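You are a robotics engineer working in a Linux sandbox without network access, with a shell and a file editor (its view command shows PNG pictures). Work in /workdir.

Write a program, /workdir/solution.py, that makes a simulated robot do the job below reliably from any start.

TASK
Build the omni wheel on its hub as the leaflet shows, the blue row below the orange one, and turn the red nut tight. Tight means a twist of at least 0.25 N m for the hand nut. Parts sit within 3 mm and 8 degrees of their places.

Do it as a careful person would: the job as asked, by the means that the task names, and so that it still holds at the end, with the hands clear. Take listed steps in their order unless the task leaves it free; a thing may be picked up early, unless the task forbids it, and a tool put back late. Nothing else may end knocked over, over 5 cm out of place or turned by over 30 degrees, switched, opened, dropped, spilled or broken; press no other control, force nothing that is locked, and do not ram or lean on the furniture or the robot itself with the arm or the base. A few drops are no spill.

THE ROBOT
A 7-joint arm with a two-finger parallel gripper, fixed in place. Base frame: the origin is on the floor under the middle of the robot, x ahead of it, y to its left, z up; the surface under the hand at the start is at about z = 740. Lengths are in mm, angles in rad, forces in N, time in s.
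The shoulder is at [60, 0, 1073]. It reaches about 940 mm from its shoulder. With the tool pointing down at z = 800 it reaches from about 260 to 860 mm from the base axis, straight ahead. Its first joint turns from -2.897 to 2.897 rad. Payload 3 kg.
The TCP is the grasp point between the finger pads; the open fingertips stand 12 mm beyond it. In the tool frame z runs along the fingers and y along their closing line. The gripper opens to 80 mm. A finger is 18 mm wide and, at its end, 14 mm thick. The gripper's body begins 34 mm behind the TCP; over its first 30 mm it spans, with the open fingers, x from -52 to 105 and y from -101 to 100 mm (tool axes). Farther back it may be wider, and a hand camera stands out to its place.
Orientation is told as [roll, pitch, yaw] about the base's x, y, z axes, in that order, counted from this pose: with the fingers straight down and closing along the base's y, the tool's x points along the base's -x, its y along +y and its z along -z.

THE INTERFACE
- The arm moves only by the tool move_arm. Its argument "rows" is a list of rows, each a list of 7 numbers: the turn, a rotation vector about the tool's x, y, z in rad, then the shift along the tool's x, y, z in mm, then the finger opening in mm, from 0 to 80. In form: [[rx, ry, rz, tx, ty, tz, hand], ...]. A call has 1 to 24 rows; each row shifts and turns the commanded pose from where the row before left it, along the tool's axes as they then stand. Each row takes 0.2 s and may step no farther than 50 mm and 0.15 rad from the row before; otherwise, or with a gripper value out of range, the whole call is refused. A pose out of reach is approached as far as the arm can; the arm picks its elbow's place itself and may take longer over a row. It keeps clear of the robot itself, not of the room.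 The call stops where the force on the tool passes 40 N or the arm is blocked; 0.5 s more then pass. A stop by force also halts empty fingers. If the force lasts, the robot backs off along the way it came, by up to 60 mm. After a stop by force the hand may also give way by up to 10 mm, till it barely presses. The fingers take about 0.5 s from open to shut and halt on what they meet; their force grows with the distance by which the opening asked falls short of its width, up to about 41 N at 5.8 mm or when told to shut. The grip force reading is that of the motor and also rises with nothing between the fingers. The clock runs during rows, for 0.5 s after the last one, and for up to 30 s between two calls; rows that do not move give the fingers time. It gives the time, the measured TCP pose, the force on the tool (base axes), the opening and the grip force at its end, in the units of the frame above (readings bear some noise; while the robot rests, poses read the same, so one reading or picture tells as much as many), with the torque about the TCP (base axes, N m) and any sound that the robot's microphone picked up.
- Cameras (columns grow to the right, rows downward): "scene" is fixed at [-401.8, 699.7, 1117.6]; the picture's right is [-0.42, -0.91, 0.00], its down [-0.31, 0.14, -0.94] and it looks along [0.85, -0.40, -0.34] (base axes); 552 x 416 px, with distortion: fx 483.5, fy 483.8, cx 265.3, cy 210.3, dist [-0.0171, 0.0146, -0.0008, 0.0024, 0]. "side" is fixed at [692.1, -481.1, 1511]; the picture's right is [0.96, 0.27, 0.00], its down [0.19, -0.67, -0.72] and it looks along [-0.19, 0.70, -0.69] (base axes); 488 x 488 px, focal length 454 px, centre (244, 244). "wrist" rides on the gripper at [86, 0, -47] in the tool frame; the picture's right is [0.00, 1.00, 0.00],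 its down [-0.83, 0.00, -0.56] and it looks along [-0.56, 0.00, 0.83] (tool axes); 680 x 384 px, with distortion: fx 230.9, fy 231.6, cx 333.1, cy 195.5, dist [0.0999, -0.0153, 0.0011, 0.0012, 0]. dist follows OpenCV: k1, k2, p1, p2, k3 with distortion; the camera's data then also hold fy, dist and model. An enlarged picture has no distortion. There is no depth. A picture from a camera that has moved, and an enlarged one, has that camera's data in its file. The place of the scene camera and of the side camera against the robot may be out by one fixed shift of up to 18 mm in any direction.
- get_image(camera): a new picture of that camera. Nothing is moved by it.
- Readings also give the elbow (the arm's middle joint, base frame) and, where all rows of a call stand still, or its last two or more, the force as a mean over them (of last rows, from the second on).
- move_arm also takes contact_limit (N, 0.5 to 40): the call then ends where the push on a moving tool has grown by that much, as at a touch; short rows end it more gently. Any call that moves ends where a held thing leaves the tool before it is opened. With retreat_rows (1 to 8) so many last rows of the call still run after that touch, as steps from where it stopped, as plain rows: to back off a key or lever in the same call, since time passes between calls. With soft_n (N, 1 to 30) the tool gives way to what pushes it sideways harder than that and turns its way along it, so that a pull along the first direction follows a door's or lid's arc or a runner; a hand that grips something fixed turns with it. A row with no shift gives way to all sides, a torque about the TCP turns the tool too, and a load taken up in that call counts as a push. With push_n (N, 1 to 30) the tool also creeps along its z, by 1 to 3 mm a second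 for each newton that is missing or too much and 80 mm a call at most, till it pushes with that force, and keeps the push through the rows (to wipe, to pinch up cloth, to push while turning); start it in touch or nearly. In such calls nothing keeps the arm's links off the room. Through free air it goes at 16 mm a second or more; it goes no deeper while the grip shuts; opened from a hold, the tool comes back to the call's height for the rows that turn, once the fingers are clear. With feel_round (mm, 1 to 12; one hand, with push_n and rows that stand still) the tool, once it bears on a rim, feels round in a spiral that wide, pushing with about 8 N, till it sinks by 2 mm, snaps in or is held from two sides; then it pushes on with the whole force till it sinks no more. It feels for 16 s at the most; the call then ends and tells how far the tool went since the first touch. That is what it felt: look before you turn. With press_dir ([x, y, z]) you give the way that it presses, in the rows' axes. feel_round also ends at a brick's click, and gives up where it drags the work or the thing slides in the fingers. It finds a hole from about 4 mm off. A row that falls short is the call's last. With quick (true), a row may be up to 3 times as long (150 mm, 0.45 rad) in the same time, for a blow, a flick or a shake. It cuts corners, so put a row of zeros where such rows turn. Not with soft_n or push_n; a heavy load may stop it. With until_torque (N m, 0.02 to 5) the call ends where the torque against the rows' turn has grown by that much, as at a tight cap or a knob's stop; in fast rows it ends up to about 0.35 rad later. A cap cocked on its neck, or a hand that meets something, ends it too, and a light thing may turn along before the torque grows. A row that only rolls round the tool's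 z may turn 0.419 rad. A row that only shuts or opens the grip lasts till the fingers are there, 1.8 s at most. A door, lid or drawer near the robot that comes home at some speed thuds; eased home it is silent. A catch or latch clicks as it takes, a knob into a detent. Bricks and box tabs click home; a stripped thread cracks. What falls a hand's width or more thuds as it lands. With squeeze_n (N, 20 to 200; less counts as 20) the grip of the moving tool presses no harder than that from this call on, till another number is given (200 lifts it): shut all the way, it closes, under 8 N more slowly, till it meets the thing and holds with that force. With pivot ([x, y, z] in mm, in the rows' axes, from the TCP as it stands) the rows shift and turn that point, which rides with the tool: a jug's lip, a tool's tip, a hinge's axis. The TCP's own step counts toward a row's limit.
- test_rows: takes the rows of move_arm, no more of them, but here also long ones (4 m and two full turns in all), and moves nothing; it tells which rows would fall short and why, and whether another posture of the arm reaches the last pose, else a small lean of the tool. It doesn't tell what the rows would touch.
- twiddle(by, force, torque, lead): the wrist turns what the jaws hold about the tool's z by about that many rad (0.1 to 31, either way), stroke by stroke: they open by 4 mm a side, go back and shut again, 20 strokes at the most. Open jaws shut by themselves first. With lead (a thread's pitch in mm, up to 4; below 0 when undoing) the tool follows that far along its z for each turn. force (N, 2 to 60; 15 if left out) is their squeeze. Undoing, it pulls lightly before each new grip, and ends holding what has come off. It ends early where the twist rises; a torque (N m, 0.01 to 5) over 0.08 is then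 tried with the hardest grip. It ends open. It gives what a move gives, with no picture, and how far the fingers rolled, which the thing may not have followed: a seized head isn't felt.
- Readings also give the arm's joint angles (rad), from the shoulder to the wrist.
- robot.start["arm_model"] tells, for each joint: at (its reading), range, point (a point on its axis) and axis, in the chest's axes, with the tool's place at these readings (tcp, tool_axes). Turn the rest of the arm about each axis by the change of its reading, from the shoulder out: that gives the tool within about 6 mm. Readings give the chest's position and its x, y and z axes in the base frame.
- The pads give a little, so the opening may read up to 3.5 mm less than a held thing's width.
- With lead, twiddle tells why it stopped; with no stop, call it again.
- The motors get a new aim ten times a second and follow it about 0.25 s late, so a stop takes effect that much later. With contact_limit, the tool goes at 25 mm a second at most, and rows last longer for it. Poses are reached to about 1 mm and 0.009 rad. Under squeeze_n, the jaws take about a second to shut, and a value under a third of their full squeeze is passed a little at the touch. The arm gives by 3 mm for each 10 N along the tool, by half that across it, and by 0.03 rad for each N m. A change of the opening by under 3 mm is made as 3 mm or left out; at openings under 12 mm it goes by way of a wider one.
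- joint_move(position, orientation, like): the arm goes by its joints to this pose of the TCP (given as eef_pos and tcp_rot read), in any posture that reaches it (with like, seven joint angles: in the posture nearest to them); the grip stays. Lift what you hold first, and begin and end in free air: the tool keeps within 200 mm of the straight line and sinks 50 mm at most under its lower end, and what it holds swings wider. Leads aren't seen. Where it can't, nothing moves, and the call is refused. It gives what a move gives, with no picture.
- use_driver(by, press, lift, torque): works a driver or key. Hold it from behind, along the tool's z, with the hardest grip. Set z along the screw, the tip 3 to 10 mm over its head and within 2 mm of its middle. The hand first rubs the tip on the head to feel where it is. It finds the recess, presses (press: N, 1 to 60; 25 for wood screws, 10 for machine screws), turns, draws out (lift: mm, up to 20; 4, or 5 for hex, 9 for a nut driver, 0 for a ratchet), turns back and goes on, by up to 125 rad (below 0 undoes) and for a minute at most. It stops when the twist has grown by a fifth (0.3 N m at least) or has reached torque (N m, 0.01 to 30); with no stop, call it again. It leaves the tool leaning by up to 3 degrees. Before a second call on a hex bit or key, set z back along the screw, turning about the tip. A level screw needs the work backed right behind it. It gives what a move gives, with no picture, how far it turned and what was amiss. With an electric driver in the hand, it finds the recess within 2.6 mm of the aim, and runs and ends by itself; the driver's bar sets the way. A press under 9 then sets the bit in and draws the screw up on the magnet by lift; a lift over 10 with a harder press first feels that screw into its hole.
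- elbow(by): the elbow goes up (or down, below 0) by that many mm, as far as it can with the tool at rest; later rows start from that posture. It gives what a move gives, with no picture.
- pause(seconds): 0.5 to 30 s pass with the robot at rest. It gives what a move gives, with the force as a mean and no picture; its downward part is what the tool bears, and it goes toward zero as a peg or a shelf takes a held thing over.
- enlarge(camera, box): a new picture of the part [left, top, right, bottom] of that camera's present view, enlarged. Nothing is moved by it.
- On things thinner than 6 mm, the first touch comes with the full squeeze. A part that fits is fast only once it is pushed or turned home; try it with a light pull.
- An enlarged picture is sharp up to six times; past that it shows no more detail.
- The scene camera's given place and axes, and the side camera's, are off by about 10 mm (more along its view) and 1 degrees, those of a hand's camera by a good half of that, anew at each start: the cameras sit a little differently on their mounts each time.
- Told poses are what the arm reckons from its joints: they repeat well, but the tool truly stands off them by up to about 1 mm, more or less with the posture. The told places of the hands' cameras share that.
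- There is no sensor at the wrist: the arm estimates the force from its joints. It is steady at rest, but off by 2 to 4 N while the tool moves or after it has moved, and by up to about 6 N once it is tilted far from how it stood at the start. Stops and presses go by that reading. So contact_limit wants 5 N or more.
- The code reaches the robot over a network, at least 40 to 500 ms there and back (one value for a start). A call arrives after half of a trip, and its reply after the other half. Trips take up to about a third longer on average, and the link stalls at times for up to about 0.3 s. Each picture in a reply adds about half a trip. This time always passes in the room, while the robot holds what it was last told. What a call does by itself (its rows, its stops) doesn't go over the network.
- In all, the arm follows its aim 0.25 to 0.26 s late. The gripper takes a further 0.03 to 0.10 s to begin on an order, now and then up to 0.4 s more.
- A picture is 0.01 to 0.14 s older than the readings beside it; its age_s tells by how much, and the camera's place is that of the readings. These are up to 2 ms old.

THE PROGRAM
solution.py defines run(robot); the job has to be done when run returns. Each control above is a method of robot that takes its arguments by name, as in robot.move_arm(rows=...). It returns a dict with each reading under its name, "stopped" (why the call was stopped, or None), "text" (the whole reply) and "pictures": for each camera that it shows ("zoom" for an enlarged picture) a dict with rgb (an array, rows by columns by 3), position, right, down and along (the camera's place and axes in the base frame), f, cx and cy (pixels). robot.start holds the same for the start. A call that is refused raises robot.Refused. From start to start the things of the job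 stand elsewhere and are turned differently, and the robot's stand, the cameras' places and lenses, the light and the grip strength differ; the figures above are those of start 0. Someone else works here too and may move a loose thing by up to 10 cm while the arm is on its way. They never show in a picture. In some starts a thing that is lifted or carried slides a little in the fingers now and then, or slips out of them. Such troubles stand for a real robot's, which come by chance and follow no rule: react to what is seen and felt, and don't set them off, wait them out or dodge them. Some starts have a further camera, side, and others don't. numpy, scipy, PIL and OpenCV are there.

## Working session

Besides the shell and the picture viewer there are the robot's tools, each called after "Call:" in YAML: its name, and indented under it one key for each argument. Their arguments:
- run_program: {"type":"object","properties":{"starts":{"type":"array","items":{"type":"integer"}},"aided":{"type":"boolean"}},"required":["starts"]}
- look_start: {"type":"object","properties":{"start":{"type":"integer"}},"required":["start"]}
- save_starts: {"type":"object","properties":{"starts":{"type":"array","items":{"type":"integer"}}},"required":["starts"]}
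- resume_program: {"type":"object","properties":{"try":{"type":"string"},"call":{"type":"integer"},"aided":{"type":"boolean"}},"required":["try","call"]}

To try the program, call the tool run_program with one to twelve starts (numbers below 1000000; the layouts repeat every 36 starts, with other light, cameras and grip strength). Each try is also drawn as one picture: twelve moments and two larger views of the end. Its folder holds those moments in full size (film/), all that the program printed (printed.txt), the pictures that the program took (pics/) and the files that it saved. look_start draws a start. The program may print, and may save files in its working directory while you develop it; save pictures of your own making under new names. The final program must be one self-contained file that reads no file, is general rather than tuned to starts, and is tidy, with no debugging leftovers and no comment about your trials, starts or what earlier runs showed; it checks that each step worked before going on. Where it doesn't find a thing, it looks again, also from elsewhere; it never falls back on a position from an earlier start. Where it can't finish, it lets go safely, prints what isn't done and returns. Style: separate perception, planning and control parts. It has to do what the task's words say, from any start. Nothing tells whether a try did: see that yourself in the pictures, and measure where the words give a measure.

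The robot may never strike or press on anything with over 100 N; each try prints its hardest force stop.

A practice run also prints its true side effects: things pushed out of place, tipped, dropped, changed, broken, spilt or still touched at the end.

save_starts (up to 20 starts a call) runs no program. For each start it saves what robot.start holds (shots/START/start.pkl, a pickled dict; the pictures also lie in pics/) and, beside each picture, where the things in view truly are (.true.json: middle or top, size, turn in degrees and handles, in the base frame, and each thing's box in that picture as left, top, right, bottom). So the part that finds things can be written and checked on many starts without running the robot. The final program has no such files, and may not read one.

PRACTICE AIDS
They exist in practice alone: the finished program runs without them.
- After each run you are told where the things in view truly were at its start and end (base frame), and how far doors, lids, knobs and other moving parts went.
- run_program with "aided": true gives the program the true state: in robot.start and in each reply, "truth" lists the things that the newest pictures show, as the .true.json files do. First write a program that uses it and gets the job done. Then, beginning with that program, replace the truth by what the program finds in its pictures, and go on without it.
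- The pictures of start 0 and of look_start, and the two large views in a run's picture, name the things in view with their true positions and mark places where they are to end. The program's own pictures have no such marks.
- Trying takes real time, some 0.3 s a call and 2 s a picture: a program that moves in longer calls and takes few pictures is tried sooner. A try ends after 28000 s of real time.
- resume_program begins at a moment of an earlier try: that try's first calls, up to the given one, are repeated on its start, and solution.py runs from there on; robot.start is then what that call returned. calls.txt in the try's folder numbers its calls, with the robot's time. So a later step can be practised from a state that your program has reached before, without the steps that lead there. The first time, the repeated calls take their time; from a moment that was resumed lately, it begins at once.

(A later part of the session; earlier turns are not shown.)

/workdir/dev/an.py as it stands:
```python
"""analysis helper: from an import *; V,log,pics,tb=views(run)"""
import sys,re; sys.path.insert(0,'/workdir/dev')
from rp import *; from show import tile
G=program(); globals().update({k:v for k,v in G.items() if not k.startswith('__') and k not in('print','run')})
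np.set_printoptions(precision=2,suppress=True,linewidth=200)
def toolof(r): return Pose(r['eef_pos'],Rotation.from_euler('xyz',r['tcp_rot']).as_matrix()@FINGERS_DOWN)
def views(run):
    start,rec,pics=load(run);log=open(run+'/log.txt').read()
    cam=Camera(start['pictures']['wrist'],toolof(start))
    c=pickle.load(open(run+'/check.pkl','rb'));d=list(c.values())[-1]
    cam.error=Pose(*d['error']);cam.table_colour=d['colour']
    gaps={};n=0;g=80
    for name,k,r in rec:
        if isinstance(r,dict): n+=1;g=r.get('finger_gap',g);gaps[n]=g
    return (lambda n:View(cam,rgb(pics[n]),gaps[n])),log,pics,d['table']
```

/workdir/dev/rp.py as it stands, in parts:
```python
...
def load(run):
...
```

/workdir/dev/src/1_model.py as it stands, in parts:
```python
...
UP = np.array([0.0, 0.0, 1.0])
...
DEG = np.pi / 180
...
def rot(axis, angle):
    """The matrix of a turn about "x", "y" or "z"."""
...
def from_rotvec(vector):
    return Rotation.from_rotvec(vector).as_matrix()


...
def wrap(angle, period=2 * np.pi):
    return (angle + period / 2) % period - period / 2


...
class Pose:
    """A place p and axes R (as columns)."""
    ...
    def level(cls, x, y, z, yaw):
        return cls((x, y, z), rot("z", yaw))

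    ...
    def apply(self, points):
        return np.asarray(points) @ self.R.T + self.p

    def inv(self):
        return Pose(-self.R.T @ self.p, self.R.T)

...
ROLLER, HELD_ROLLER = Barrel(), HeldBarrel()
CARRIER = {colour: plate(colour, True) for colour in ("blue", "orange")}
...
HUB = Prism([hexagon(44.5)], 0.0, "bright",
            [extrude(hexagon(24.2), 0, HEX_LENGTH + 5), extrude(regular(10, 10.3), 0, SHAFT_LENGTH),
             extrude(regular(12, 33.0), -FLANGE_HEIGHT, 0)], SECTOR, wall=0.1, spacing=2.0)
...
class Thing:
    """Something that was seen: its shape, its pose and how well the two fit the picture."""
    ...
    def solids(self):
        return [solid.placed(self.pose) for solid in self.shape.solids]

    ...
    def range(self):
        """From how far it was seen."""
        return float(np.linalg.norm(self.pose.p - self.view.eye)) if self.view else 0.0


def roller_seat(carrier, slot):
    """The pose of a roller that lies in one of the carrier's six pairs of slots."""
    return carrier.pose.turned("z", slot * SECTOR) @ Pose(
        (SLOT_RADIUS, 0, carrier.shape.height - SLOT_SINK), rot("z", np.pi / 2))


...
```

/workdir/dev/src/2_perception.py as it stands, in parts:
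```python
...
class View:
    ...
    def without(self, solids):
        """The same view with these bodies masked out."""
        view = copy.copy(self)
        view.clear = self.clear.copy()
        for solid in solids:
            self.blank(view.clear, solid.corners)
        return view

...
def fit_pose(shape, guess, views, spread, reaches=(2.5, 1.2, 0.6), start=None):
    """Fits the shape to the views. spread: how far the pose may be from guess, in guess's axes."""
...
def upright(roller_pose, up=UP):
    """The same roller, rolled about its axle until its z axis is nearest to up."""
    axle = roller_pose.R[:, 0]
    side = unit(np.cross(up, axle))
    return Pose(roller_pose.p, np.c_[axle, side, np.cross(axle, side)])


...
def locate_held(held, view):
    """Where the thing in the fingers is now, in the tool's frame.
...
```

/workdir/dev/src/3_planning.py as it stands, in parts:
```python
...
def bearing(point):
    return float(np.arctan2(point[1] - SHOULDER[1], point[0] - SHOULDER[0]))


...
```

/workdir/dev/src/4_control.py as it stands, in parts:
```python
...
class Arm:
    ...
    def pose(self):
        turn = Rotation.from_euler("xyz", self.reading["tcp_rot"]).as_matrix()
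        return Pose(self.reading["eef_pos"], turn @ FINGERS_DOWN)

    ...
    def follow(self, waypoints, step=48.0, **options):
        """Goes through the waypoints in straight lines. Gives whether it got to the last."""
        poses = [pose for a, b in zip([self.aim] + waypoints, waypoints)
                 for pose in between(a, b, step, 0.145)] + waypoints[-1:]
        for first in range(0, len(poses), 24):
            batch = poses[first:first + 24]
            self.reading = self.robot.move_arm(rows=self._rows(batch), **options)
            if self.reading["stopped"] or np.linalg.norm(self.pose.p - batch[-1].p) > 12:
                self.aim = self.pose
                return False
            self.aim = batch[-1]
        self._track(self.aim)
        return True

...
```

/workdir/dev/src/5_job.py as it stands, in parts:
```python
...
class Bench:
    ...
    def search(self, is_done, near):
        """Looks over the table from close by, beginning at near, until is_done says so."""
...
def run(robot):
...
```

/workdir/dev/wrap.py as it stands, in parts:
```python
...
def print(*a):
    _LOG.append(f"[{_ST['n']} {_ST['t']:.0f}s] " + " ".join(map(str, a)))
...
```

View /workdir/dev/m.png

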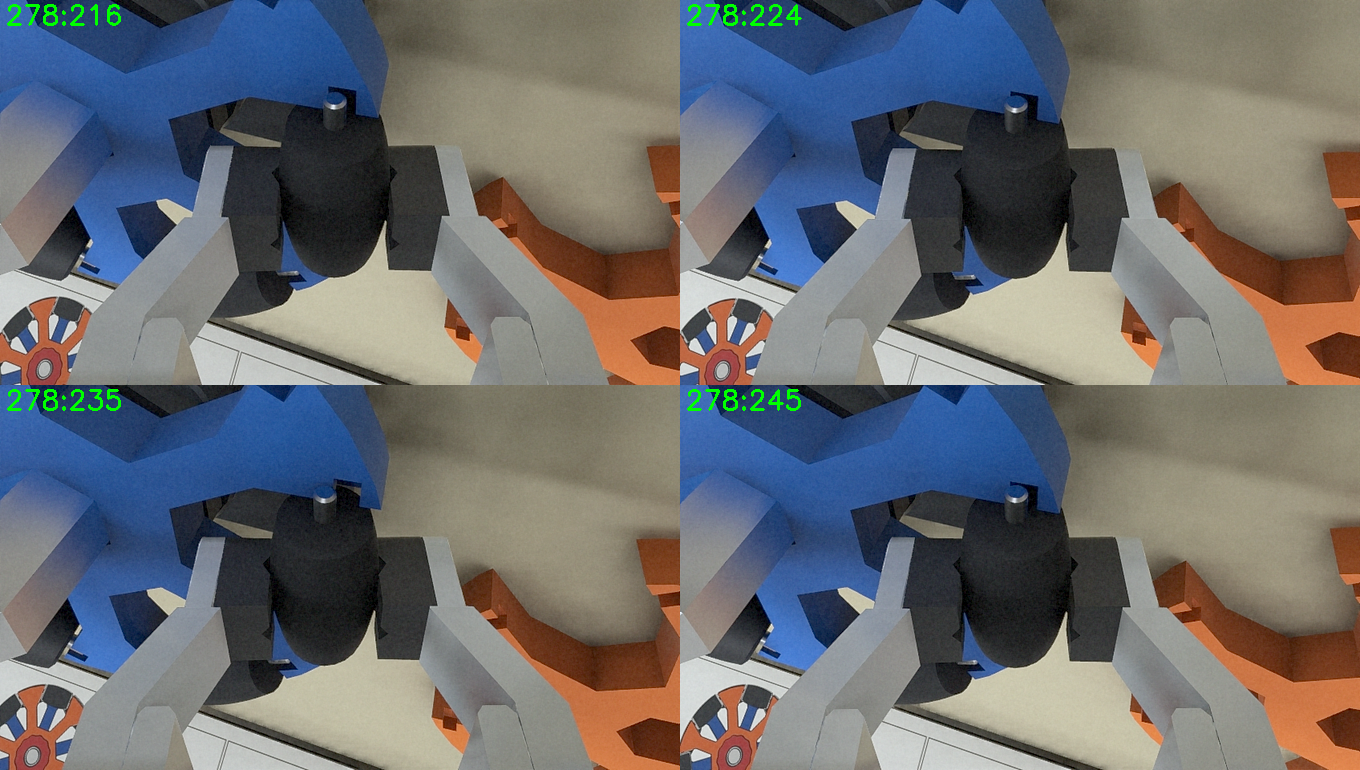

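```bash
cd /workdir; cat > dev/t45.py <<'E'
from an import *
import multiprocessing as mp
def work(run):
    V,log,pics,tb=views(run);start,rec,_=load(run);R=[None]+[r for _,_,r in rec if isinstance(r,dict)];K=[None]+[k for _,k,r in rec if isinstance(r,dict)]
    out=[];shape=None;count=0
    for line in log.split('\n'):
        m=re.match(r'\[(\d+) \d+s\] +(.*)',line)
        if not m: continue
        n,t=int(m[1]),m[2]
        if t.startswith('STEP'): shape=CARRIER['blue' if 'blue' in t else 'orange']
        if t.startswith('held'): hp=np.array(re.search(r'\[(.*?)\]',t)[1].split(),float);hn=n
        if t.startswith('carrier'):
            mm=re.match(r'carrier \[(.*?)\] ([-\d.]+)',t);car=Thing(shape,Pose.level(*np.array(mm[1].split(),float),float(mm[2])*DEG))
        if t.startswith(('MISS','in dz')):
            miss=t.startswith('MISS');count=count+1
            v=V(n);h=Thing(ROLLER,upright(Pose(hp),-UP));v0=V(hn)
            h=locate_held(locate_held(h,v0),v0);h.pose=upright(h.pose,-UP)
            slot=min(range(6),key=lambda k:np.linalg.norm(roller_seat(car,k).p-v.tool.p));seat=roller_seat(car,slot)
            rol=Thing(ROLLER,v.tool@h.pose)
            hub=Thing(HUB,Pose.level(*car.pose.p[:2],tb+34,0))
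            f=fit_pose(shape,car.pose,[v.without(hub.solids()[:2]+rol.solids())],(1,1,5,.1,.1,.04),(4,2.5,1.2,.6))
            s2=roller_seat(f,slot);pins=lambda s,tool:(s.inv()@tool@h.pose).apply([[23,0,0],[-23,0,0]])
            nearfirst=lambda p,s,tool:p if np.linalg.norm(s.apply(p[0])-v.eye)<np.linalg.norm(s.apply(p[1])-v.eye) else p[::-1]
            a=nearfirst(pins(seat,toolof(R[n-2])),seat,0);b=nearfirst(pins(s2,v.tool),s2,0);c=nearfirst(pins(seat,v.tool),seat,0)
            sg=np.sign(a[0,0])
            out.append((run[5:],n,miss,count,slot,v.tool.tilt/DEG,wrap(seat.yaw-np.pi/2-bearing(seat.p))/DEG,sg,a.mean(0)[0]*sg,a[0,1],a[1,1],c.mean(0)[0]*sg,c[0,1],c[1,1],b.mean(0)[0]*sg,b[0,1],b[1,1],b[0,2],b[1,2],f.quality,*hp))
            if not miss: count=0
    return out
if __name__=='__main__':
    runs=sorted(glob.glob('runs/02[26]_start*'))
    with mp.Pool(6) as p: res=sum(p.map(work,runs),[])
    pickle.dump(res,open('dev/seat.pkl','wb'))
E
nproc; time python dev/t45.py; cat > dev/t46.py <<'E'
import pickle,numpy as np
res=pickle.load(open('dev/seat.pkl','rb'))
print('run n try slot lean dir sg | before x yn yf | after(kin) x yn yf | tipped x yn yf zn zf q')
for r in res:
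    if r[2] and r[3]==1: print(r[0][9:],r[1],*r[3:5],*['%.0f'%x for x in r[5:8]],'|',*['%.1f'%x for x in r[8:11]],'|',*['%.1f'%x for x in r[11:14]],'|',*['%.1f'%x for x in r[14:20]])
A=np.array([r[2:] for r in res if r[3]==1],float);np.set_printoptions(precision=2,suppress=True,linewidth=200)
for m in (0,1): print(m,(A[:,0]==m).sum(),A[A[:,0]==m][:,3:].mean(0),'\n   sd',A[A[:,0]==m][:,3:].std(0))
for lo in range(-180,180,45): s=(A[:,4]>=lo)&(A[:,4]<lo+45);print(lo,s.sum(),A[s,0].sum(),end='; ')
print();print([(l,int(((A[:,3]>l)&(A[:,3]<=l+6)).sum()),int(A[(A[:,3]>l)&(A[:,3]<=l+6),0].sum())) for l in range(-1,35,6)])
E
python dev/t46.py
```

```text
2
run n try slot lean dir sg | before x yn yf | after(kin) x yn yf | tipped x yn yf zn zf q
19 167 1 0 17 -22 -1 | -0.3 -0.2 -0.0 | -0.2 -1.1 -1.4 | 0.5 -0.4 -0.1 6.0 5.4 0.3
19 279 1 3 17 154 1 | 0.7 0.2 0.3 | -0.7 0.1 -0.1 | 0.4 1.5 0.6 5.6 5.6 0.9
19 336 1 4 24 -141 1 | -0.1 0.2 0.4 | 0.4 -0.1 -0.2 | 0.6 2.9 3.4 8.1 9.5 0.8
21 239 1 4 17 141 1 | 0.0 0.3 0.0 | -0.4 -0.0 0.2 | 0.6 0.8 0.1 4.9 4.5 1.0
23 180 1 0 17 -28 -1 | -0.3 0.2 -0.0 | -0.7 0.2 0.2 | -0.5 1.1 0.9 4.4 4.3 0.9
23 223 1 1 22 25 -1 | -0.4 -0.0 0.2 | -0.3 -0.3 -0.1 | -0.1 0.6 0.2 4.8 3.6 0.9
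24 248 1 5 17 -153 -1 | 0.1 0.4 0.3 | -0.0 -0.2 -0.3 | 0.0 0.8 0.6 4.7 4.2 0.9
31 184 1 3 20 140 1 | -0.1 0.0 -0.1 | 0.2 0.3 0.2 | 0.3 1.1 0.8 4.9 4.9 0.9
31 218 1 4 20 -152 1 | 0.0 0.1 0.1 | 0.0 0.0 0.2 | 0.3 0.7 0.7 5.0 4.7 0.8
38 175 1 2 17 24 -1 | 0.3 0.9 0.6 | 0.3 0.3 0.5 | 0.3 0.6 0.3 5.2 3.7 0.9
38 273 1 5 21 -148 -1 | -0.7 0.0 -0.0 | -0.3 0.1 0.1 | 0.4 1.9 2.0 7.7 9.7 0.8
46 178 1 0 22 -22 -1 | 0.2 0.3 0.3 | -0.1 0.3 0.4 | 0.4 1.5 1.2 5.6 5.0 0.9
46 254 1 2 17 89 -1 | -0.1 0.2 0.3 | -0.7 -0.0 0.0 | -0.5 3.3 3.3 10.8 11.1 0.8
46 345 1 5 24 -77 -1 | 0.5 -0.0 0.1 | -0.1 0.2 0.4 | 0.3 1.3 0.9 5.3 4.8 0.9
47 218 1 2 17 152 1 | 0.3 -0.2 0.1 | 0.9 -0.1 -0.2 | 0.4 0.2 0.5 3.8 3.5 0.9
47 266 1 3 17 -141 1 | -0.1 -0.1 -0.1 | 0.3 0.1 0.2 | 0.8 0.6 0.5 5.1 5.0 0.8
49 180 1 0 20 -27 -1 | 0.0 -0.3 -0.2 | 0.2 0.5 0.6 | -0.1 0.6 0.9 3.8 3.6 1.0
49 315 1 5 17 -82 -1 | -0.6 0.1 0.1 | 0.4 -0.0 -0.0 | -0.1 0.7 0.9 4.3 4.1 0.9
263 240 1 3 20 -142 -1 | -0.6 0.3 0.1 | -0.4 0.8 1.0 | -0.5 1.2 0.9 5.1 4.1 0.9
268 224 1 3 17 152 1 | 0.2 0.2 0.2 | 0.5 -0.2 -0.1 | 1.3 0.6 0.1 4.9 4.8 0.9
277 220 1 1 17 30 -1 | -0.1 -1.0 -0.9 | -0.4 0.1 0.2 | -0.3 0.8 0.1 4.6 3.7 1.0
278 216 1 2 17 88 1 | 0.0 0.9 0.6 | 0.7 -0.1 0.1 | 0.5 0.8 1.2 5.2 5.2 0.9
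278 361 1 4 17 -142 -1 | 0.3 -0.3 -0.2 | -0.2 -0.1 0.2 | 1.1 0.9 -0.0 5.0 4.2 0.9
278 405 1 5 17 -76 -1 | -0.0 0.0 -0.1 | 0.5 0.2 0.5 | 0.8 3.1 3.1 8.3 8.9 0.8
280 239 1 1 17 21 -1 | -0.1 0.1 0.3 | -0.1 0.2 0.5 | 0.7 1.0 0.2 5.0 3.8 1.0
281 228 1 1 16 32 -1 | -0.3 0.3 0.1 | 0.6 -0.0 -0.2 | 0.3 1.1 0.7 8.5 8.4 0.9
284 239 1 5 17 -135 1 | 0.2 0.3 0.2 | -0.3 0.5 0.7 | 0.4 2.4 2.1 5.8 5.3 0.8
286 254 1 5 17 -90 -1 | -0.4 -0.1 -0.1 | -0.1 0.2 0.2 | 0.1 0.7 0.4 4.5 3.9 0.9
0 249 [ 8.97  2.71 -0.06  0.11  0.   -0.01  0.07  0.01  0.04  0.42  0.01 -0.17  1.62  1.56  0.9   0.37  0.04  6.33] 
   sd [ 8.52 99.09  1.    0.51  0.41  0.37  0.59  0.43  0.41  0.54  0.36  0.33  0.77  0.54  0.08  0.6   0.24  1.04]
1 28 [ 18.42 -19.    -0.29  -0.05   0.1    0.09  -0.     0.07   0.12   0.3    1.16   0.95   5.59   5.33   0.87   0.75   0.05   5.99] 
   sd [  2.28 105.94   0.96   0.33   0.35   0.29   0.43   0.31   0.42   0.45   0.85   0.95   1.59   2.06   0.13   0.55   0.27   0.72]
-180 34 8.0; -135 24 0.0; -90 44 4.0; -45 37 4.0; 0 34 5.0; 45 44 2.0; 90 25 0.0; 135 35 5.0; 
[(-1, 125, 0), (5, 12, 0), (11, 48, 9), (17, 86, 17), (23, 6, 2), (29, 0, 0)]
real	0m54.658s
user	1m44.763s
sys	0m1.051s
```

```bash
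cd /workdir; cat > dev/t47.py <<'E'
from an import *
res=pickle.load(open('dev/seat.pkl','rb'));import collections
byrun=collections.defaultdict(list)
for r in res: byrun[r[0]].append(r)
shown=0;stats=collections.defaultdict(list)
for run,rs in byrun.items():
    start,rec,_=load('runs/'+run);rec=[x for x in rec if isinstance(x[2],dict)]
    for r in rs:
        n=r[1];i=n-2;seq=[]
        while rec[i][0]=='move_arm': seq.append(i);i-=1
        seq=seq[::-1];line=[]
        for j in seq:
            a=toolof(rec[j-1][2]);g=a
            for row in rec[j][1]['rows']: g=g@Pose(row[3:6],from_rotvec(row[:3]))
            b=toolof(rec[j][2]);B=rot('z',-bearing(a.p));cmd=B@(g.p-a.p);err=B@(b.p-g.p)
            kind='feel' if j==seq[-1] else 'down' if cmd[2]<-5 else 'fix'
            if kind=='down': kind+='1' if j==seq[0] else '2'
            if not(kind=='feel' and (r[2] or r[5]<12)): stats[kind].append(np.r_[cmd,err])
            line.append(f'{kind} {cmd.round(1)}>{err.round(1)}')
        if run=='026_start278' and shown<7: print(r[2],' '.join(line).replace('  ',' '));shown+=1
for k,v in stats.items(): v=np.array(v);print(k,len(v),'mean',v.mean(0),'sd',v.std(0),'corr',[np.corrcoef(v[:,i],v[:,3+i])[0,1].round(2) for i in range(3)])
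E
python dev/t47.py
```

```text
Traceback (most recent call last):
  File "/workdir/dev/t47.py", line 13, in <module>
    a=toolof(rec[j-1][2]);g=a
  File "/workdir/dev/an.py", line 6, in toolof
    def toolof(r): return Pose(r['eef_pos'],Rotation.from_euler('xyz',r['tcp_rot']).as_matrix()@FINGERS_DOWN)
                               ~^^^^^^^^^^^
KeyError: 'eef_pos'
```

```bash
cd /workdir && ls dev/src && wc -l dev/src/* && ls runs | tail -30
```

```text
1_model.py
2_perception.py
3_planning.py
4_control.py
5_job.py
   352 dev/src/1_model.py
   762 dev/src/2_perception.py
   461 dev/src/3_planning.py
   143 dev/src/4_control.py
   667 dev/src/5_job.py
  2385 total
024_start127
024_start130
024_start133
024_start136
024_start141
024_start83
025_start216
025_start217
025_start218
025_start219
025_start220
025_start222
025_start223
025_start224
025_start225
025_start226
025_start228
025_start229
026_start256
026_start259
026_start263
026_start268
026_start277
026_start278
026_start280
026_start281
026_start284
026_start285
026_start286
026_start287
```

```bash
cd /workdir && cat dev/src/5_job.py
```

```text
# ======================================================================================
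# The job
# ======================================================================================

def surround(thing, margin):
    """Points round a thing, to frame a picture of it."""
    return np.vstack([thing.cloud() + margin * offset for offset in np.vstack([np.eye(3), -np.eye(3)])])


class Bench:
    """Finds things on the bench, picks them up and lays them down."""

    def __init__(self, arm):
        self.arm, self.scene = arm, Scene()
        self.held = None    # the thing in the fingers, in the tool's frame
        self.grasp = None
        self.last_place = {}    # by shape: where to begin a search
        self.setbacks = []      # places where a pick came to nothing

    # ---- Getting about ----

    def way_to(self, goal, opening=None):
        """A clear way that the arm can follow, or None."""
        load = self.held and self.held.cloud()
        route = plan_route(self.scene, self.arm.aim, goal, opening or self.arm.gap, load)
        return route if route and self.arm.can_follow(route) else None

    def go_to_first(self, options, pose_of=lambda option: option, opening_of=lambda option: None):
        """Goes to the pose of the first option that can be reached, and gives that option."""
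        for again, some in enumerate(itertools.tee(itertools.islice(options, 12))):
            if again or self.arm.is_contorted:
                self.unwind()
            for option in some:
                route = self.way_to(pose_of(option), opening_of(option))
                if route:
                    self.arm.opening = opening_of(option) or self.arm.opening
                    self.arm.move(*route)
                    return option
        raise Mishap("there is no clear way")

    def unwind(self):
        """Goes back to the plain posture by the joints, after rising as far as that needs."""
        arm, load = self.arm, self.held and self.held.cloud()
        for _ in range(5):
            path = plan_unwinding(self.scene, arm.robot.start, arm.reading["joint angles"], arm.gap, load)
            if path is not None:
                return arm.swing(path)
            higher = arm.aim.raised(45)
            if self.way_to(higher) is None:
                break
            arm.move(higher)

    def go_and_face(self, point, distance, like=None):
        looks = plan_looks(self.scene, self.arm.camera.mount, point, distance, like or self.arm.aim)
        self.go_to_first(looks, opening_of=lambda _: 80.0)

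    def observe(self, point, distance=230.0, like=None):
        """Looks at the point and brings the scene up to date."""
        self.go_and_face(point, distance, like)
        view = self.arm.look()
        update_scene(self.scene, view)
        return view

    # ---- Taking stock ----

    def survey(self):
        """Finds the fixtures and the loose parts, and calibrates the camera on the way."""
        scene, views = self.scene, self.overlook()
        plates = plates_in(views, scene)
        plate, sightings, more = self.calibrate_on(plates, 230, 70)
        scene.table = self.feel_table(plate)
        calibrate(self.arm.camera, sightings, scene.table)
        views = refreshed(views + more)
        scene.leaflet = find_leaflet(views, scene.table, 4.0) or scene.leaflet
        scene.base = spot_base(views, scene) or scene.base
        scene.rack = spot_rack(views, scene)
        self.find_hub()
        for view in views:
            update_scene(scene, view, 750.0)
        for thing in [scene.base, scene.rack, *scene.loose]:
            if thing is not None and (thing.shape is not ROLLER or thing.quality > 0.92):
                scene.landmarks += list(thing.cloud()[::5])

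    def overlook(self):
        """Finds the leaflet and the hub's base from over all that stands there. Gives the views."""
        arm, scene, views = self.arm, self.scene, []
        arm.camera.error, scene.leaflet = Pose(), None
        for bearings in ((-0.7, 0.0, 0.7, 1.4), (1.05, 0.35, -0.35, -1.05)):
            poses = survey_poses(scene.table, bearings)
            for pose in poses[::-1] if bearing(arm.aim.p) > 0.35 else poses:
                arm.move(*sweep(arm.aim, pose))
                views.append(arm.look())
            plates = plates_in(views, scene)
            if plates:
                arm.camera.table_colour = table_colour(views, plates)
                views += self.calibrate_on(plates, 420, 340)[2]
                scene.leaflet = find_leaflet(refreshed(views), scene.table, 7.0)
                scene.base = spot_base(views, scene)
            if scene.leaflet and scene.base:
                break
        if scene.base is None:
            raise Mishap("the hub and its plates aren't in sight")
        return views

    def calibrate_on(self, plates, high, low):
        """Measures the camera's mount on a plate. Gives that, its sightings and the wide views."""
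        arm, scene = self.arm, self.scene
        plate, poses = plan_calibration(scene, plates, high, low)
        views, closeups = [], []
        for pose in poses:
            self.go_to_first([pose])
            if pose.p[2] > scene.table + 200:
                views.append(arm.look())
                plate = min(spot_plates(views[-1], scene, plate.shape.shade) or [plate],
                            key=lambda rough, near=plate: flat_distance(rough.pose.p, near.pose.p))
            closeups.append((plate, arm.zoom(surround(plate, 20))))
        sightings = sight_plate(closeups) if closeups else []
        if len(sightings) < 4:
            raise Mishap("the camera couldn't be calibrated")
        plate = calibrate(arm.camera, sightings, scene.table)
        if max(np.linalg.norm(thing.pose.p - plate.pose.p) for thing in sightings) > 3:
            raise Mishap("the plate moved while the camera was calibrated on it")
        return plate, sightings, views

    def feel_table(self, plate):
        """The table's height, by a touch on the plate that lies on it."""
        arm, reach = self.arm, plate.shape.height + 12
        arm.opening = 28.0
        arm.move(Pose(plate.pose.p + (reach + 14) * UP, arm.aim.R))
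        felt = arm.press(8.0)
        table = arm.pose.p[2] - reach
        arm.move(arm.aim.raised(40))
        if not felt or abs(table - self.scene.table) > 6:
            raise Mishap("the plate wasn't felt where it was seen")
        return table

    def find_hub(self):
        """Measures the hub from straight above, till two views agree."""
        scene, found = self.scene, []
        for turn in (0.0, 1.2, 0.6, -0.6, 1.8):
            scene.hub = Thing(HUB, scene.base.pose.raised(FLANGE_HEIGHT))
            flange = scene.hub.pose.p
            self.go_and_face(flange, 230, leaning(flange, bearing(flange) + turn, 0.42))
            if not found:
                view = self.arm.look()
                scene.base = spot_base([view], scene) or scene.base
            hub = locate_hub(scene.base, self.arm.zoom(surround(scene.hub, 10)))
            for other in found:
                turned = wrap(other.pose.yaw - hub.pose.yaw, SECTOR)
                if (flat_distance(hub.pose.p, other.pose.p) < 1.5 and abs(turned) < 1.5 * DEG
                        and min(hub.quality, other.quality) > 0.5):
                    hub.pose = Pose.level(*(hub.pose.p + other.pose.p) / 2, hub.pose.yaw + turned / 2)
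                    scene.hub, scene.base.pose.p[:2] = hub, hub.pose.p[:2]
                    return update_scene(scene, view)
            found.append(hub)
        raise Mishap("the hub couldn't be measured")

    def lying(self, shape):
        return [thing for thing in self.scene.loose if thing.shape is shape]

    def search(self, is_done, near):
        """Looks over the table from close by, beginning at near, until is_done says so."""
        for point, like in plan_search(self.scene, near):
            if is_done():
                break
            try:
                self.observe(point, 270.0, like)
            except Mishap:
                self.back_off()
        return is_done()

    # ---- Picking up and laying down ----

    def pick(self, thing):
        """Looks at the thing twice on the way in, grasps and lifts it. Gives False if it is gone."""
        arm, scene, shape = self.arm, self.scene, thing.shape
        self.last_place[shape] = thing.pose.p
        self.setbacks.append(thing.pose.p)
        first = next(plan_grasps(scene, thing, arm.aim), None)
        overview = self.observe(thing.pose.p, like=first and thing.pose @ first.hand)
        if thing not in scene.loose or thing.shape is not shape:
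            return False
        for _ in range(3):
            grasp = self.go_to_first(plan_grasps(scene, thing, arm.aim),
                                     lambda g: (thing.pose @ g.hand).along(z=-APPROACH),
                                     lambda g: g.opening)
            if not self.measure(thing, [overview, arm.zoom(surround(thing, 10))]):
                self.observe(thing.pose.p, 270.0)
                return False
            room = Room(scene, thing)
            lift = plan_lift(scene, room, thing)
            if lift and np.isfinite(grasp_cost(room, thing, grasp, lift)):
                break
        else:
            raise Mishap("there is no room for the fingers")
        tool = thing.pose @ grasp.hand
        arm.settle(tool.along(z=-28))
        if arm.feel(tool) > 2.5:
            raise Mishap("the fingers met something")
        arm.fingers(0)
        if not grasp.fits(arm.gap):
            arm.fingers(grasp.opening)
            raise Mishap("the fingers didn't get hold of the part")
        scene.loose.remove(thing)
        self.grasp, self.held = grasp, Thing(shape, gripped(thing, grasp, arm.pose))
        arm.move(*(Pose(arm.aim.p + shift, arm.aim.R) for shift in lift), step=16.0)
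        self.check_grip()
        self.setbacks.pop()
        return True

    def measure(self, thing, views):
        """Fits the thing to the views. If it isn't there, strikes it out and gives False."""
        scene = self.scene
        views = [facing(view, scene, thing.pose.p) for view in views]
        found = first_good((locate(thing, some, scene) for some in (views, views[-1:])), 0.45)
        if found.quality < 0.45 or np.linalg.norm(found.pose.p - thing.pose.p) > 12:
            scene.loose.remove(thing)
            return False
        thing.become(found)
        return True

    def check_grip(self):
        if not self.grasp.fits(self.arm.gap):
            raise Mishap(f"the grip isn't right (gap {self.arm.gap:.1f} mm)")

    def look_at_held(self, also=()):
        """Measures where the thing sits in the fingers. Gives the view, which shows also too."""
        self.check_grip()
        points = self.arm.pose.apply(surround(self.held, 4))
        view = self.arm.zoom(np.vstack([points, *also]))
        found = locate_held(self.held, view)
        if found.quality < 0.35:
            raise Mishap("the part can't be made out in the fingers")
        self.held = replace(found, pose=in_hand(found.shape, found.pose))
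        return view

    def carried(self):
        """The held thing in the base frame."""
        return Thing(self.held.shape, self.arm.pose @ self.held.pose)

    def release(self, spare):
        """Opens the fingers by a little, and draws them back along the tool."""
        arm, thing = self.arm, self.carried()
        arm.fingers(arm.gap + spare)
        self.held = self.grasp = None
        arm.move(arm.aim.along(z=-APPROACH), step=15.0)
        return thing

    def set_down(self):
        """Lays the held thing on a free spot, and looks where it has come to lie."""
        arm, scene = self.arm, self.scene
        for _ in range(3):
            tool = self.go_to_first(plan_set_downs(scene, self.held, arm.aim, arm.gap + 12),
                                    lambda pose: pose.raised(35))
            self.check_grip()
            short = arm.feel(tool.raised(0.5), 10.0)
            self.check_grip()
            if short < 7:
                break
            scene.taken.append((tool @ self.held.pose).p)
            arm.move(tool.raised(50))
        thing = self.release(12.0)
        self.last_place[thing.shape] = thing.pose.p
        scene.loose.append(replace(thing, quality=0.9, view=None))
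        self.observe(thing.pose.p)

    def back_off(self):
        """After a mishap: lets go of nothing, but gets the hand up into free air."""
        arm = self.arm
        if self.held:
            arm.fingers(0)
        if self.held and arm.gap < 8:
            self.last_place[self.held.shape] = standing(arm.pose, self.scene.table).p
            self.held = self.grasp = None
        rise = self.scene.table + 130 - arm.aim.p[2]
        if rise > 0:
            clear = arm.aim.raised(25) if self.held else arm.aim.along(z=-25)
            arm.follow([clear, at_ease(clear.raised(max(0, rise - 25)))], 15.0)

    def recover(self):
        """Gets the hand clear and empty, and looks again where the mishap was."""
        place = standing(self.arm.pose, self.scene.table).p
        for _ in range(3):
            try:
                self.back_off()
                if self.held:
                    self.grasp = replace(self.grasp, width=self.arm.gap, final=False)
                    self.set_down()
                return self.observe(place, 270.0)
            except Mishap as mishap:
                print(f"Trying again: {mishap}.")
        if self.held:
            raise GiveUp("there is nowhere to lay the part down")

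    def promising(self, shape):
        """The things of this shape that haven't failed twice, the nearest to the hub first."""
        hub = self.scene.hub.pose.p
        return sorted((thing for thing in self.lying(shape) if sum(
            flat_distance(thing.pose.p, place) < 20 for place in self.setbacks) < 2),
            key=lambda thing: flat_distance(thing.pose.p, hub))

    def fetch(self, shape):
        """Gets a thing of this shape into a final grasp, by way of a free spot if need be."""
        scene = self.scene
        for _ in range(6):
            near = self.last_place.get(shape, scene.base.pose.p)
            if not self.search(lambda: self.promising(shape), near):
                self.setbacks.clear()
            things = self.promising(shape)
            if not things:
                raise GiveUp("the part can't be found")
            if self.pick(next((t for t in things if is_handy(scene, t, self.arm.aim)), things[0])):
                if self.grasp.final:
                    return
                self.set_down()
        raise Mishap("the part can't be got into the right grip")

    def let_go(self):
        """Ends with the hand empty, if it can be emptied safely, and clear of everything."""
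        for step in [self.recover] * bool(self.held) + [self.back_off]:
            with contextlib.suppress(GiveUp, Mishap, self.arm.robot.Refused):
                step()


def gripped(thing, grasp, tool):
< truncated lines 328-342 >
...e
        self.plates = []    # those on the hub, from the lowest up
        self.row = {}       # the rollers in the top carrier, by slot
        self.unsure = False  # whether the row has to be looked at before work on it goes on

    def retry(self, step, *arguments, tries=8):
        for _ in range(tries):
            try:
                return step(*arguments)
            except Mishap as mishap:
                print(f"Trying again: {mishap}.")
                self.bench.recover()
        raise GiveUp("it went wrong too often")

    def take_stock(self):
        bench, scene = self.bench, self.scene
        for attempt in range(4, 0, -1):
            try:
                bench.survey()
                break
            except Mishap as mishap:
                if attempt == 1:
                    raise
                print(f"Trying again: {mishap}.")
                bench.back_off()
        for plate in [thing for thing in scene.loose if thing.shape.radius > 50]:
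            if plate.range > 300:
                bench.observe(plate.pose.p)

    def has_all_parts(self):
        return len(self.bench.lying(ROLLER)) >= 12 and all(
            self.bench.lying(shape) for shape in (NUT, *CARRIER.values(), *COVER.values()))

    def clear_hub(self):
        """Moves away what the wheel would be in the way of. The nearest rollers go first anyway."""
        scene, hub = self.scene, self.scene.hub.pose.p
        for _ in range(10):
            self.bench.search(self.has_all_parts, standing(scene.hub.pose, scene.table).p)
            near = sorted((thing for thing in scene.loose if thing.shape is not CARRIER["blue"]
                           and flat_distance(thing.pose.p, hub) < 170 + thing.shape.radius),
                          key=lambda thing: flat_distance(thing.pose.p, hub))
            early = [thing for thing in near if thing.shape is ROLLER][:5]
            for covered in near:
                wheel = wheel_room(scene, 23.0 if covered in early else 45.0)
                if not is_handy(scene, covered, self.arm.aim, [wheel]) and any(
                        plan_grasps(scene, covered, self.arm.aim)):
                    break
            else:
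                return
            if self.bench.pick(covered):
                self.bench.set_down()

    # ---- Plates ----

    def stack_top(self):
        """The pose of the hub at the height where the next part lies."""
        heights = [plate.shape.height for plate in self.plates]
        return self.scene.hub.pose.raised(sum(heights) + ROW_GAP * (len(heights) > 1))

    def place_for(self, shape):
        """A plate's pose on the hub. A cover must lie as its carrier does, to pass the rollers."""
        top = self.stack_top()
        yaw = top.yaw - shape.hole_phase
        if shape in COVER.values():
            yaw += wrap(self.plates[-1].pose.yaw - yaw, SECTOR)
        return Pose.level(*top.p, yaw)

    def hover(self, place):
        """Brings the held part just over the hub's top. Gives its pose on the hub and that height."""
        bench = self.bench
        bench.look_at_held()
        rise = self.scene.hub.pose.p[2] + SHAFT_LENGTH + 6 - place.p[2]
        place = bench.go_to_first(plan_threadings(self.scene, place, bench.held, self.arm.aim),
                                  lambda pose: (pose @ bench.held.pose.inv()).raised(rise + 14))
        bench.look_at_held()
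        self.arm.settle((place @ bench.held.pose.inv()).raised(rise))
        return place

    def thread(self, shape, rim, depth=None):
        """Lets a plate or the nut down the hub, past the rim at this height over the flange.

        It goes down to depth below the rim, or as far as the hand can follow. Gives its place.
        """
        bench, arm, flange = self.bench, self.arm, self.scene.hub.pose.p[2]
        bench.fetch(shape)
        place = self.hover(self.place_for(shape))
        for _ in range(2):
            over = standing(place, flange + rim + 5) @ bench.held.pose.inv()
            goal = place if depth is None else standing(place, flange + rim - depth)
            tool = lowest_over_hub(self.scene, goal @ bench.held.pose.inv())
            if arm.feel(over, 12.0) < 3:
                arm.settle(over, leeway=0.25)
                arm.feel(tool, 12.0)
            bench.check_grip()
            if arm.pose.p[2] > tool.p[2] + 3:
                arm.feel_round(2.5, 10.0)
                bench.check_grip()
            if arm.pose.p[2] < tool.p[2] + 3:
                bench.release(9.0)
                return place
            arm.move(standing(arm.aim, flange + SHAFT_LENGTH + 35), step=10.0)
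            place = self.hover(place)
        raise Mishap("the part doesn't go down the hub")

    def sight_on_hub(self, shape, place):
        """The part as it sits on the hub, or None; and its views, from aslant and from above."""
        scene, top, views = self.scene, self.stack_top().p, []
        room = Thing(shape, place)
        frame = np.vstack([surround(room, 20), room.cloud() + 25 * UP])
        scene.mounted.append(room)
        try:
            for turn, pitch in ((1.2, 0.0), (0.3, 0.42)):
                self.bench.go_and_face(top, 200.0, leaning(top, bearing(top) + turn, pitch))
                views.append(self.arm.zoom(frame))
        finally:
            scene.mounted.remove(room)
        rollers = solids_of(self.row.values()) if shape in CARRIER.values() else []
        found = locate_on_hub(shape, place, [view.without(rollers) for view in views], scene)
        return found if found.quality > 0.4 and found.pose.p[2] > place.p[2] - 4 else None, views

    def see_home(self, shape, place):
        """Like sight_on_hub, but presses a plate down that has stuck on the hexagon."""
        for force in (10.0, 25.0, None):
            plate, views = self.sight_on_hub(shape, place)
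            if (plate is None or is_home(plate, place) or not force
                    or plate.pose.p[2] > self.scene.hub.pose.p[2] + HEX_LENGTH - 3):
                return plate, views
            self.press_home(Thing(shape, place), force)

    def mount_plate(self, shape):
        """Puts the plate on the hub, unless it has fallen onto it, and sees it home."""
        place = self.place_for(shape)
        plate = None if self.bench.lying(shape) else self.see_home(shape, place)[0]
        if plate is None:
            place = self.thread(shape, HEX_LENGTH)
            plate = self.see_home(shape, place)[0]
        if plate is None:
            raise Mishap("the plate isn't on the hub")
        if not is_home(plate, place):
            self.scene.loose.append(plate)
            raise Mishap("the plate is caught on the hub")
        plate.pose = Pose.level(*plate.pose.p, plate.pose.yaw)
        self.scene.mounted.append(plate)
        self.plates.append(plate)
        self.row = {}

    def press_home(self, plate, force):
        """Pushes on the plate's core with the fingertips, one on each side of the hub."""
        arm, top = self.arm, plate.pose.p + plate.shape.height * UP
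        tool = lowest_over_hub(self.scene, leaning(top + 11 * UP, bearing(top) + np.pi / 4))
        self.bench.go_to_first([standing(tool, self.scene.hub.pose.p[2] + SHAFT_LENGTH + 25)],
                               opening_of=lambda _: 35.0)
        arm.feel(tool, force)
        arm.move(tool.raised(APPROACH))

    # ---- Rollers ----

    def bare_carrier(self, view, roller=None):
        """The view without what stands on the top carrier."""
        return view.without(self.scene.hub.solids()[:2] + solids_of([*self.row.values(), roller]))

    def remeasure(self, view):
        """Follows the top carrier, which has some play on the hub."""
        carrier = self.plates[-1]
        found = fit_pose(carrier.shape, carrier.pose, [view], (1, 1, 0.5, 0.002, 0.002, 0.04))
        if found.quality < 0.45:
            raise Mishap("the carrier has moved")
        carrier.pose = found.pose

    def lower_roller(self, slot, shift):
        """Lowers the held roller, shifted along its axle, into its slots. Gives whether it is in."""
        bench, arm, carrier = self.bench, self.arm, self.plates[-1]
        seat = roller_seat(carrier, slot)
        turn = bench.go_to_first(plan_seatings(self.scene, seat, bench.held, arm.aim),
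                                 lambda turn: (seat @ turn @ bench.held.pose.inv()).raised(25))
        frame = surround(Thing(ROLLER, seat), 22)
        view = bench.look_at_held([frame])
        self.remeasure(self.bare_carrier(view, bench.carried()))
        seat = roller_seat(carrier, slot)
        tool = seat.along(x=shift) @ turn @ bench.held.pose.inv()
        arm.settle(tool.raised(14))
        arm.settle(tool.raised(6.5), leeway=0.3)
        arm.feel(tool.raised(1.5), 15.0)
        bench.check_grip()
        if not is_pushed_down(carrier, seat.p, self.bare_carrier(arm.zoom(frame), bench.carried())):
            return True
        arm.move(arm.aim.raised(25), step=10.0)
        return False

    def mount_roller(self, slot):
        bench, scene = self.bench, self.scene
        bench.fetch(ROLLER)
        bench.look_at_held()
        if not any(self.lower_roller(slot, shift) for shift in (0.0, 1.0, -1.0, 0.0)):
            raise Mishap("the roller doesn't go into its slots")
        roller = bench.release(8.0)
        view = self.bare_carrier(self.arm.zoom(surround(roller, 22)), roller)
        self.remeasure(view)
        if not holds_pins(self.plates[-1], slot, view):
            raise Mishap("the roller isn't in its slots")
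        roller.pose = roller_seat(self.plates[-1], slot)
        self.row[slot] = roller
        scene.mounted.append(roller)

    def check_row(self):
        """Sees the carrier home, and which of its seats hold a roller. Gives the views."""
        scene, carrier = self.scene, self.plates[-1]
        place = standing(carrier.pose, self.stack_top().p[2] - carrier.shape.height)
        found, views = self.see_home(carrier.shape, place)
        if found is None or not is_home(found, place):
            raise Mishap("the carrier doesn't lie in its place")
        carrier.pose = Pose.level(*found.pose.p, found.pose.yaw)
        del scene.mounted[scene.mounted.index(carrier) + 1:]
        self.row = {slot: Thing(ROLLER, roller_seat(carrier, slot)) for slot in range(6)
                    if is_seated(carrier, slot, views[-1])}
        scene.mounted += self.row.values()
        return views

    def inspect_row(self):
        """Takes off the wheel any roller that isn't known to be seated."""
        for _ in range(4):
            views = self.check_row()[::-1]
            free = [roller_seat(self.plates[-1], slot) for slot in range(6) if slot not in self.row]
            strays = spot_strays(views, self.scene, self.stack_top().p[2], free)
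            known = [thing for thing in self.bench.lying(ROLLER) if any(
                np.linalg.norm(thing.pose.p - other.pose.p) < 20 for other in [*strays, *self.row.values()])]
            self.scene.loose[:] = [thing for thing in self.scene.loose if thing not in known] + strays
            on_top = [thing for thing in strays if thing.pose.p[2] > self.scene.hub.pose.p[2] - 8]
            if not on_top:
                return
            if self.bench.pick(max(on_top, key=lambda thing: thing.pose.p[2])):
                self.bench.set_down()
        raise Mishap("a roller lies amiss on the wheel")

    def fill_row(self):
        if self.unsure:
            self.inspect_row()
        self.unsure = True
        for slot in range(6):
            if slot not in self.row:
                self.mount_roller(slot)
        self.inspect_row()
        if len(self.row) < 6:
            raise Mishap("a roller has left its slots")

    def mount_row(self):
        self.unsure = False
        self.retry(self.fill_row, tries=12)

    # ---- The nut ----

    def straddle_nut(self, nut):
        """Puts the open fingers round the nut, each between two of its lobes. Gives that pose."""
        top = self.stack_top().p + (NUT.height + 0.5) * UP
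        yaw = bearing(top) + np.pi / 4
        tool = leaning(top, yaw + wrap(nut.pose.yaw + NUT.period / 2 - yaw, NUT.period))
        self.bench.go_to_first([tool.raised(APPROACH)], opening_of=lambda _: 62.0)
        if self.arm.feel(tool) > 2.5:
            raise Mishap("the fingers met something")
        self.arm.settle(tool, leeway=0.4)
        return tool

    def run_down(self, nut):
        """Spins the nut till it bears on the wheel."""
        arm, tool = self.arm, self.straddle_nut(nut)
        for _ in range(3):
            if arm.spin(4.2 * np.pi, 0.3):
                break
            arm.settle(leaning(tool.p, arm.aim.yaw + np.pi), leeway=0.5)
        arm.move(arm.aim.raised(APPROACH), step=15.0)

    def tighten(self, nut):
        """Turns the nut with the full grip to twice the twist asked for. Gives whether it got there."""
        arm = self.arm
        self.straddle_nut(nut)
        arm.fingers(0)
        idle = arm.torque
        tight = any(arm.twist(0.23, 2 * TIGHT) or arm.torque - idle > 1.8 * TIGHT for _ in range(4))
        arm.fingers(62.0)
        arm.move(arm.aim.raised(APPROACH), step=15.0)
        return tight

    def see_nut(self):
        nut = self.sight_on_hub(NUT, self.stack_top())[0]
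        if nut is None:
            raise Mishap("the nut isn't on the hub")
        return nut

    def mount_nut(self):
        if self.bench.lying(NUT) or self.sight_on_hub(NUT, self.stack_top())[0] is None:
            self.thread(NUT, SHAFT_LENGTH, depth=12.5)
        self.run_down(self.see_nut())
        nut = self.see_nut()
        if nut.pose.p[2] > self.stack_top().p[2] + 2.0:
            raise Mishap("the nut isn't down on the wheel")
        if not self.tighten(nut):
            raise Mishap("the nut doesn't get tight")

    def steps(self):
        def plate(shape):
            return lambda: self.retry(self.mount_plate, shape)

        return [("finding the parts", self.take_stock),
                ("making room round the hub", lambda: self.retry(self.clear_hub)),
                ("the blue carrier", plate(CARRIER["blue"])),
                ("the blue row's rollers", self.mount_row),
                ("the blue cover", plate(COVER["blue"])),
                ("the orange carrier", plate(CARRIER["orange"])),
                ("the orange row's rollers", self.mount_row),
                ("the orange cover", plate(COVER["orange"])),
                ("the red nut", lambda: self.retry(self.mount_nut))]


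def run(robot):
    bench = Bench(Arm(robot))
    steps = Assembly(bench).steps()
    for done, (name, step) in enumerate(steps):
        try:
            step()
        except (GiveUp, Mishap, robot.Refused) as reason:
            print(f"Stopped at {name}: {reason}.")
            print("Not done: " + ", ".join(name for name, _ in steps[done:]) + ".")
            break
    else:
        print("The wheel is built and its nut is tight.")
    bench.let_go()
```

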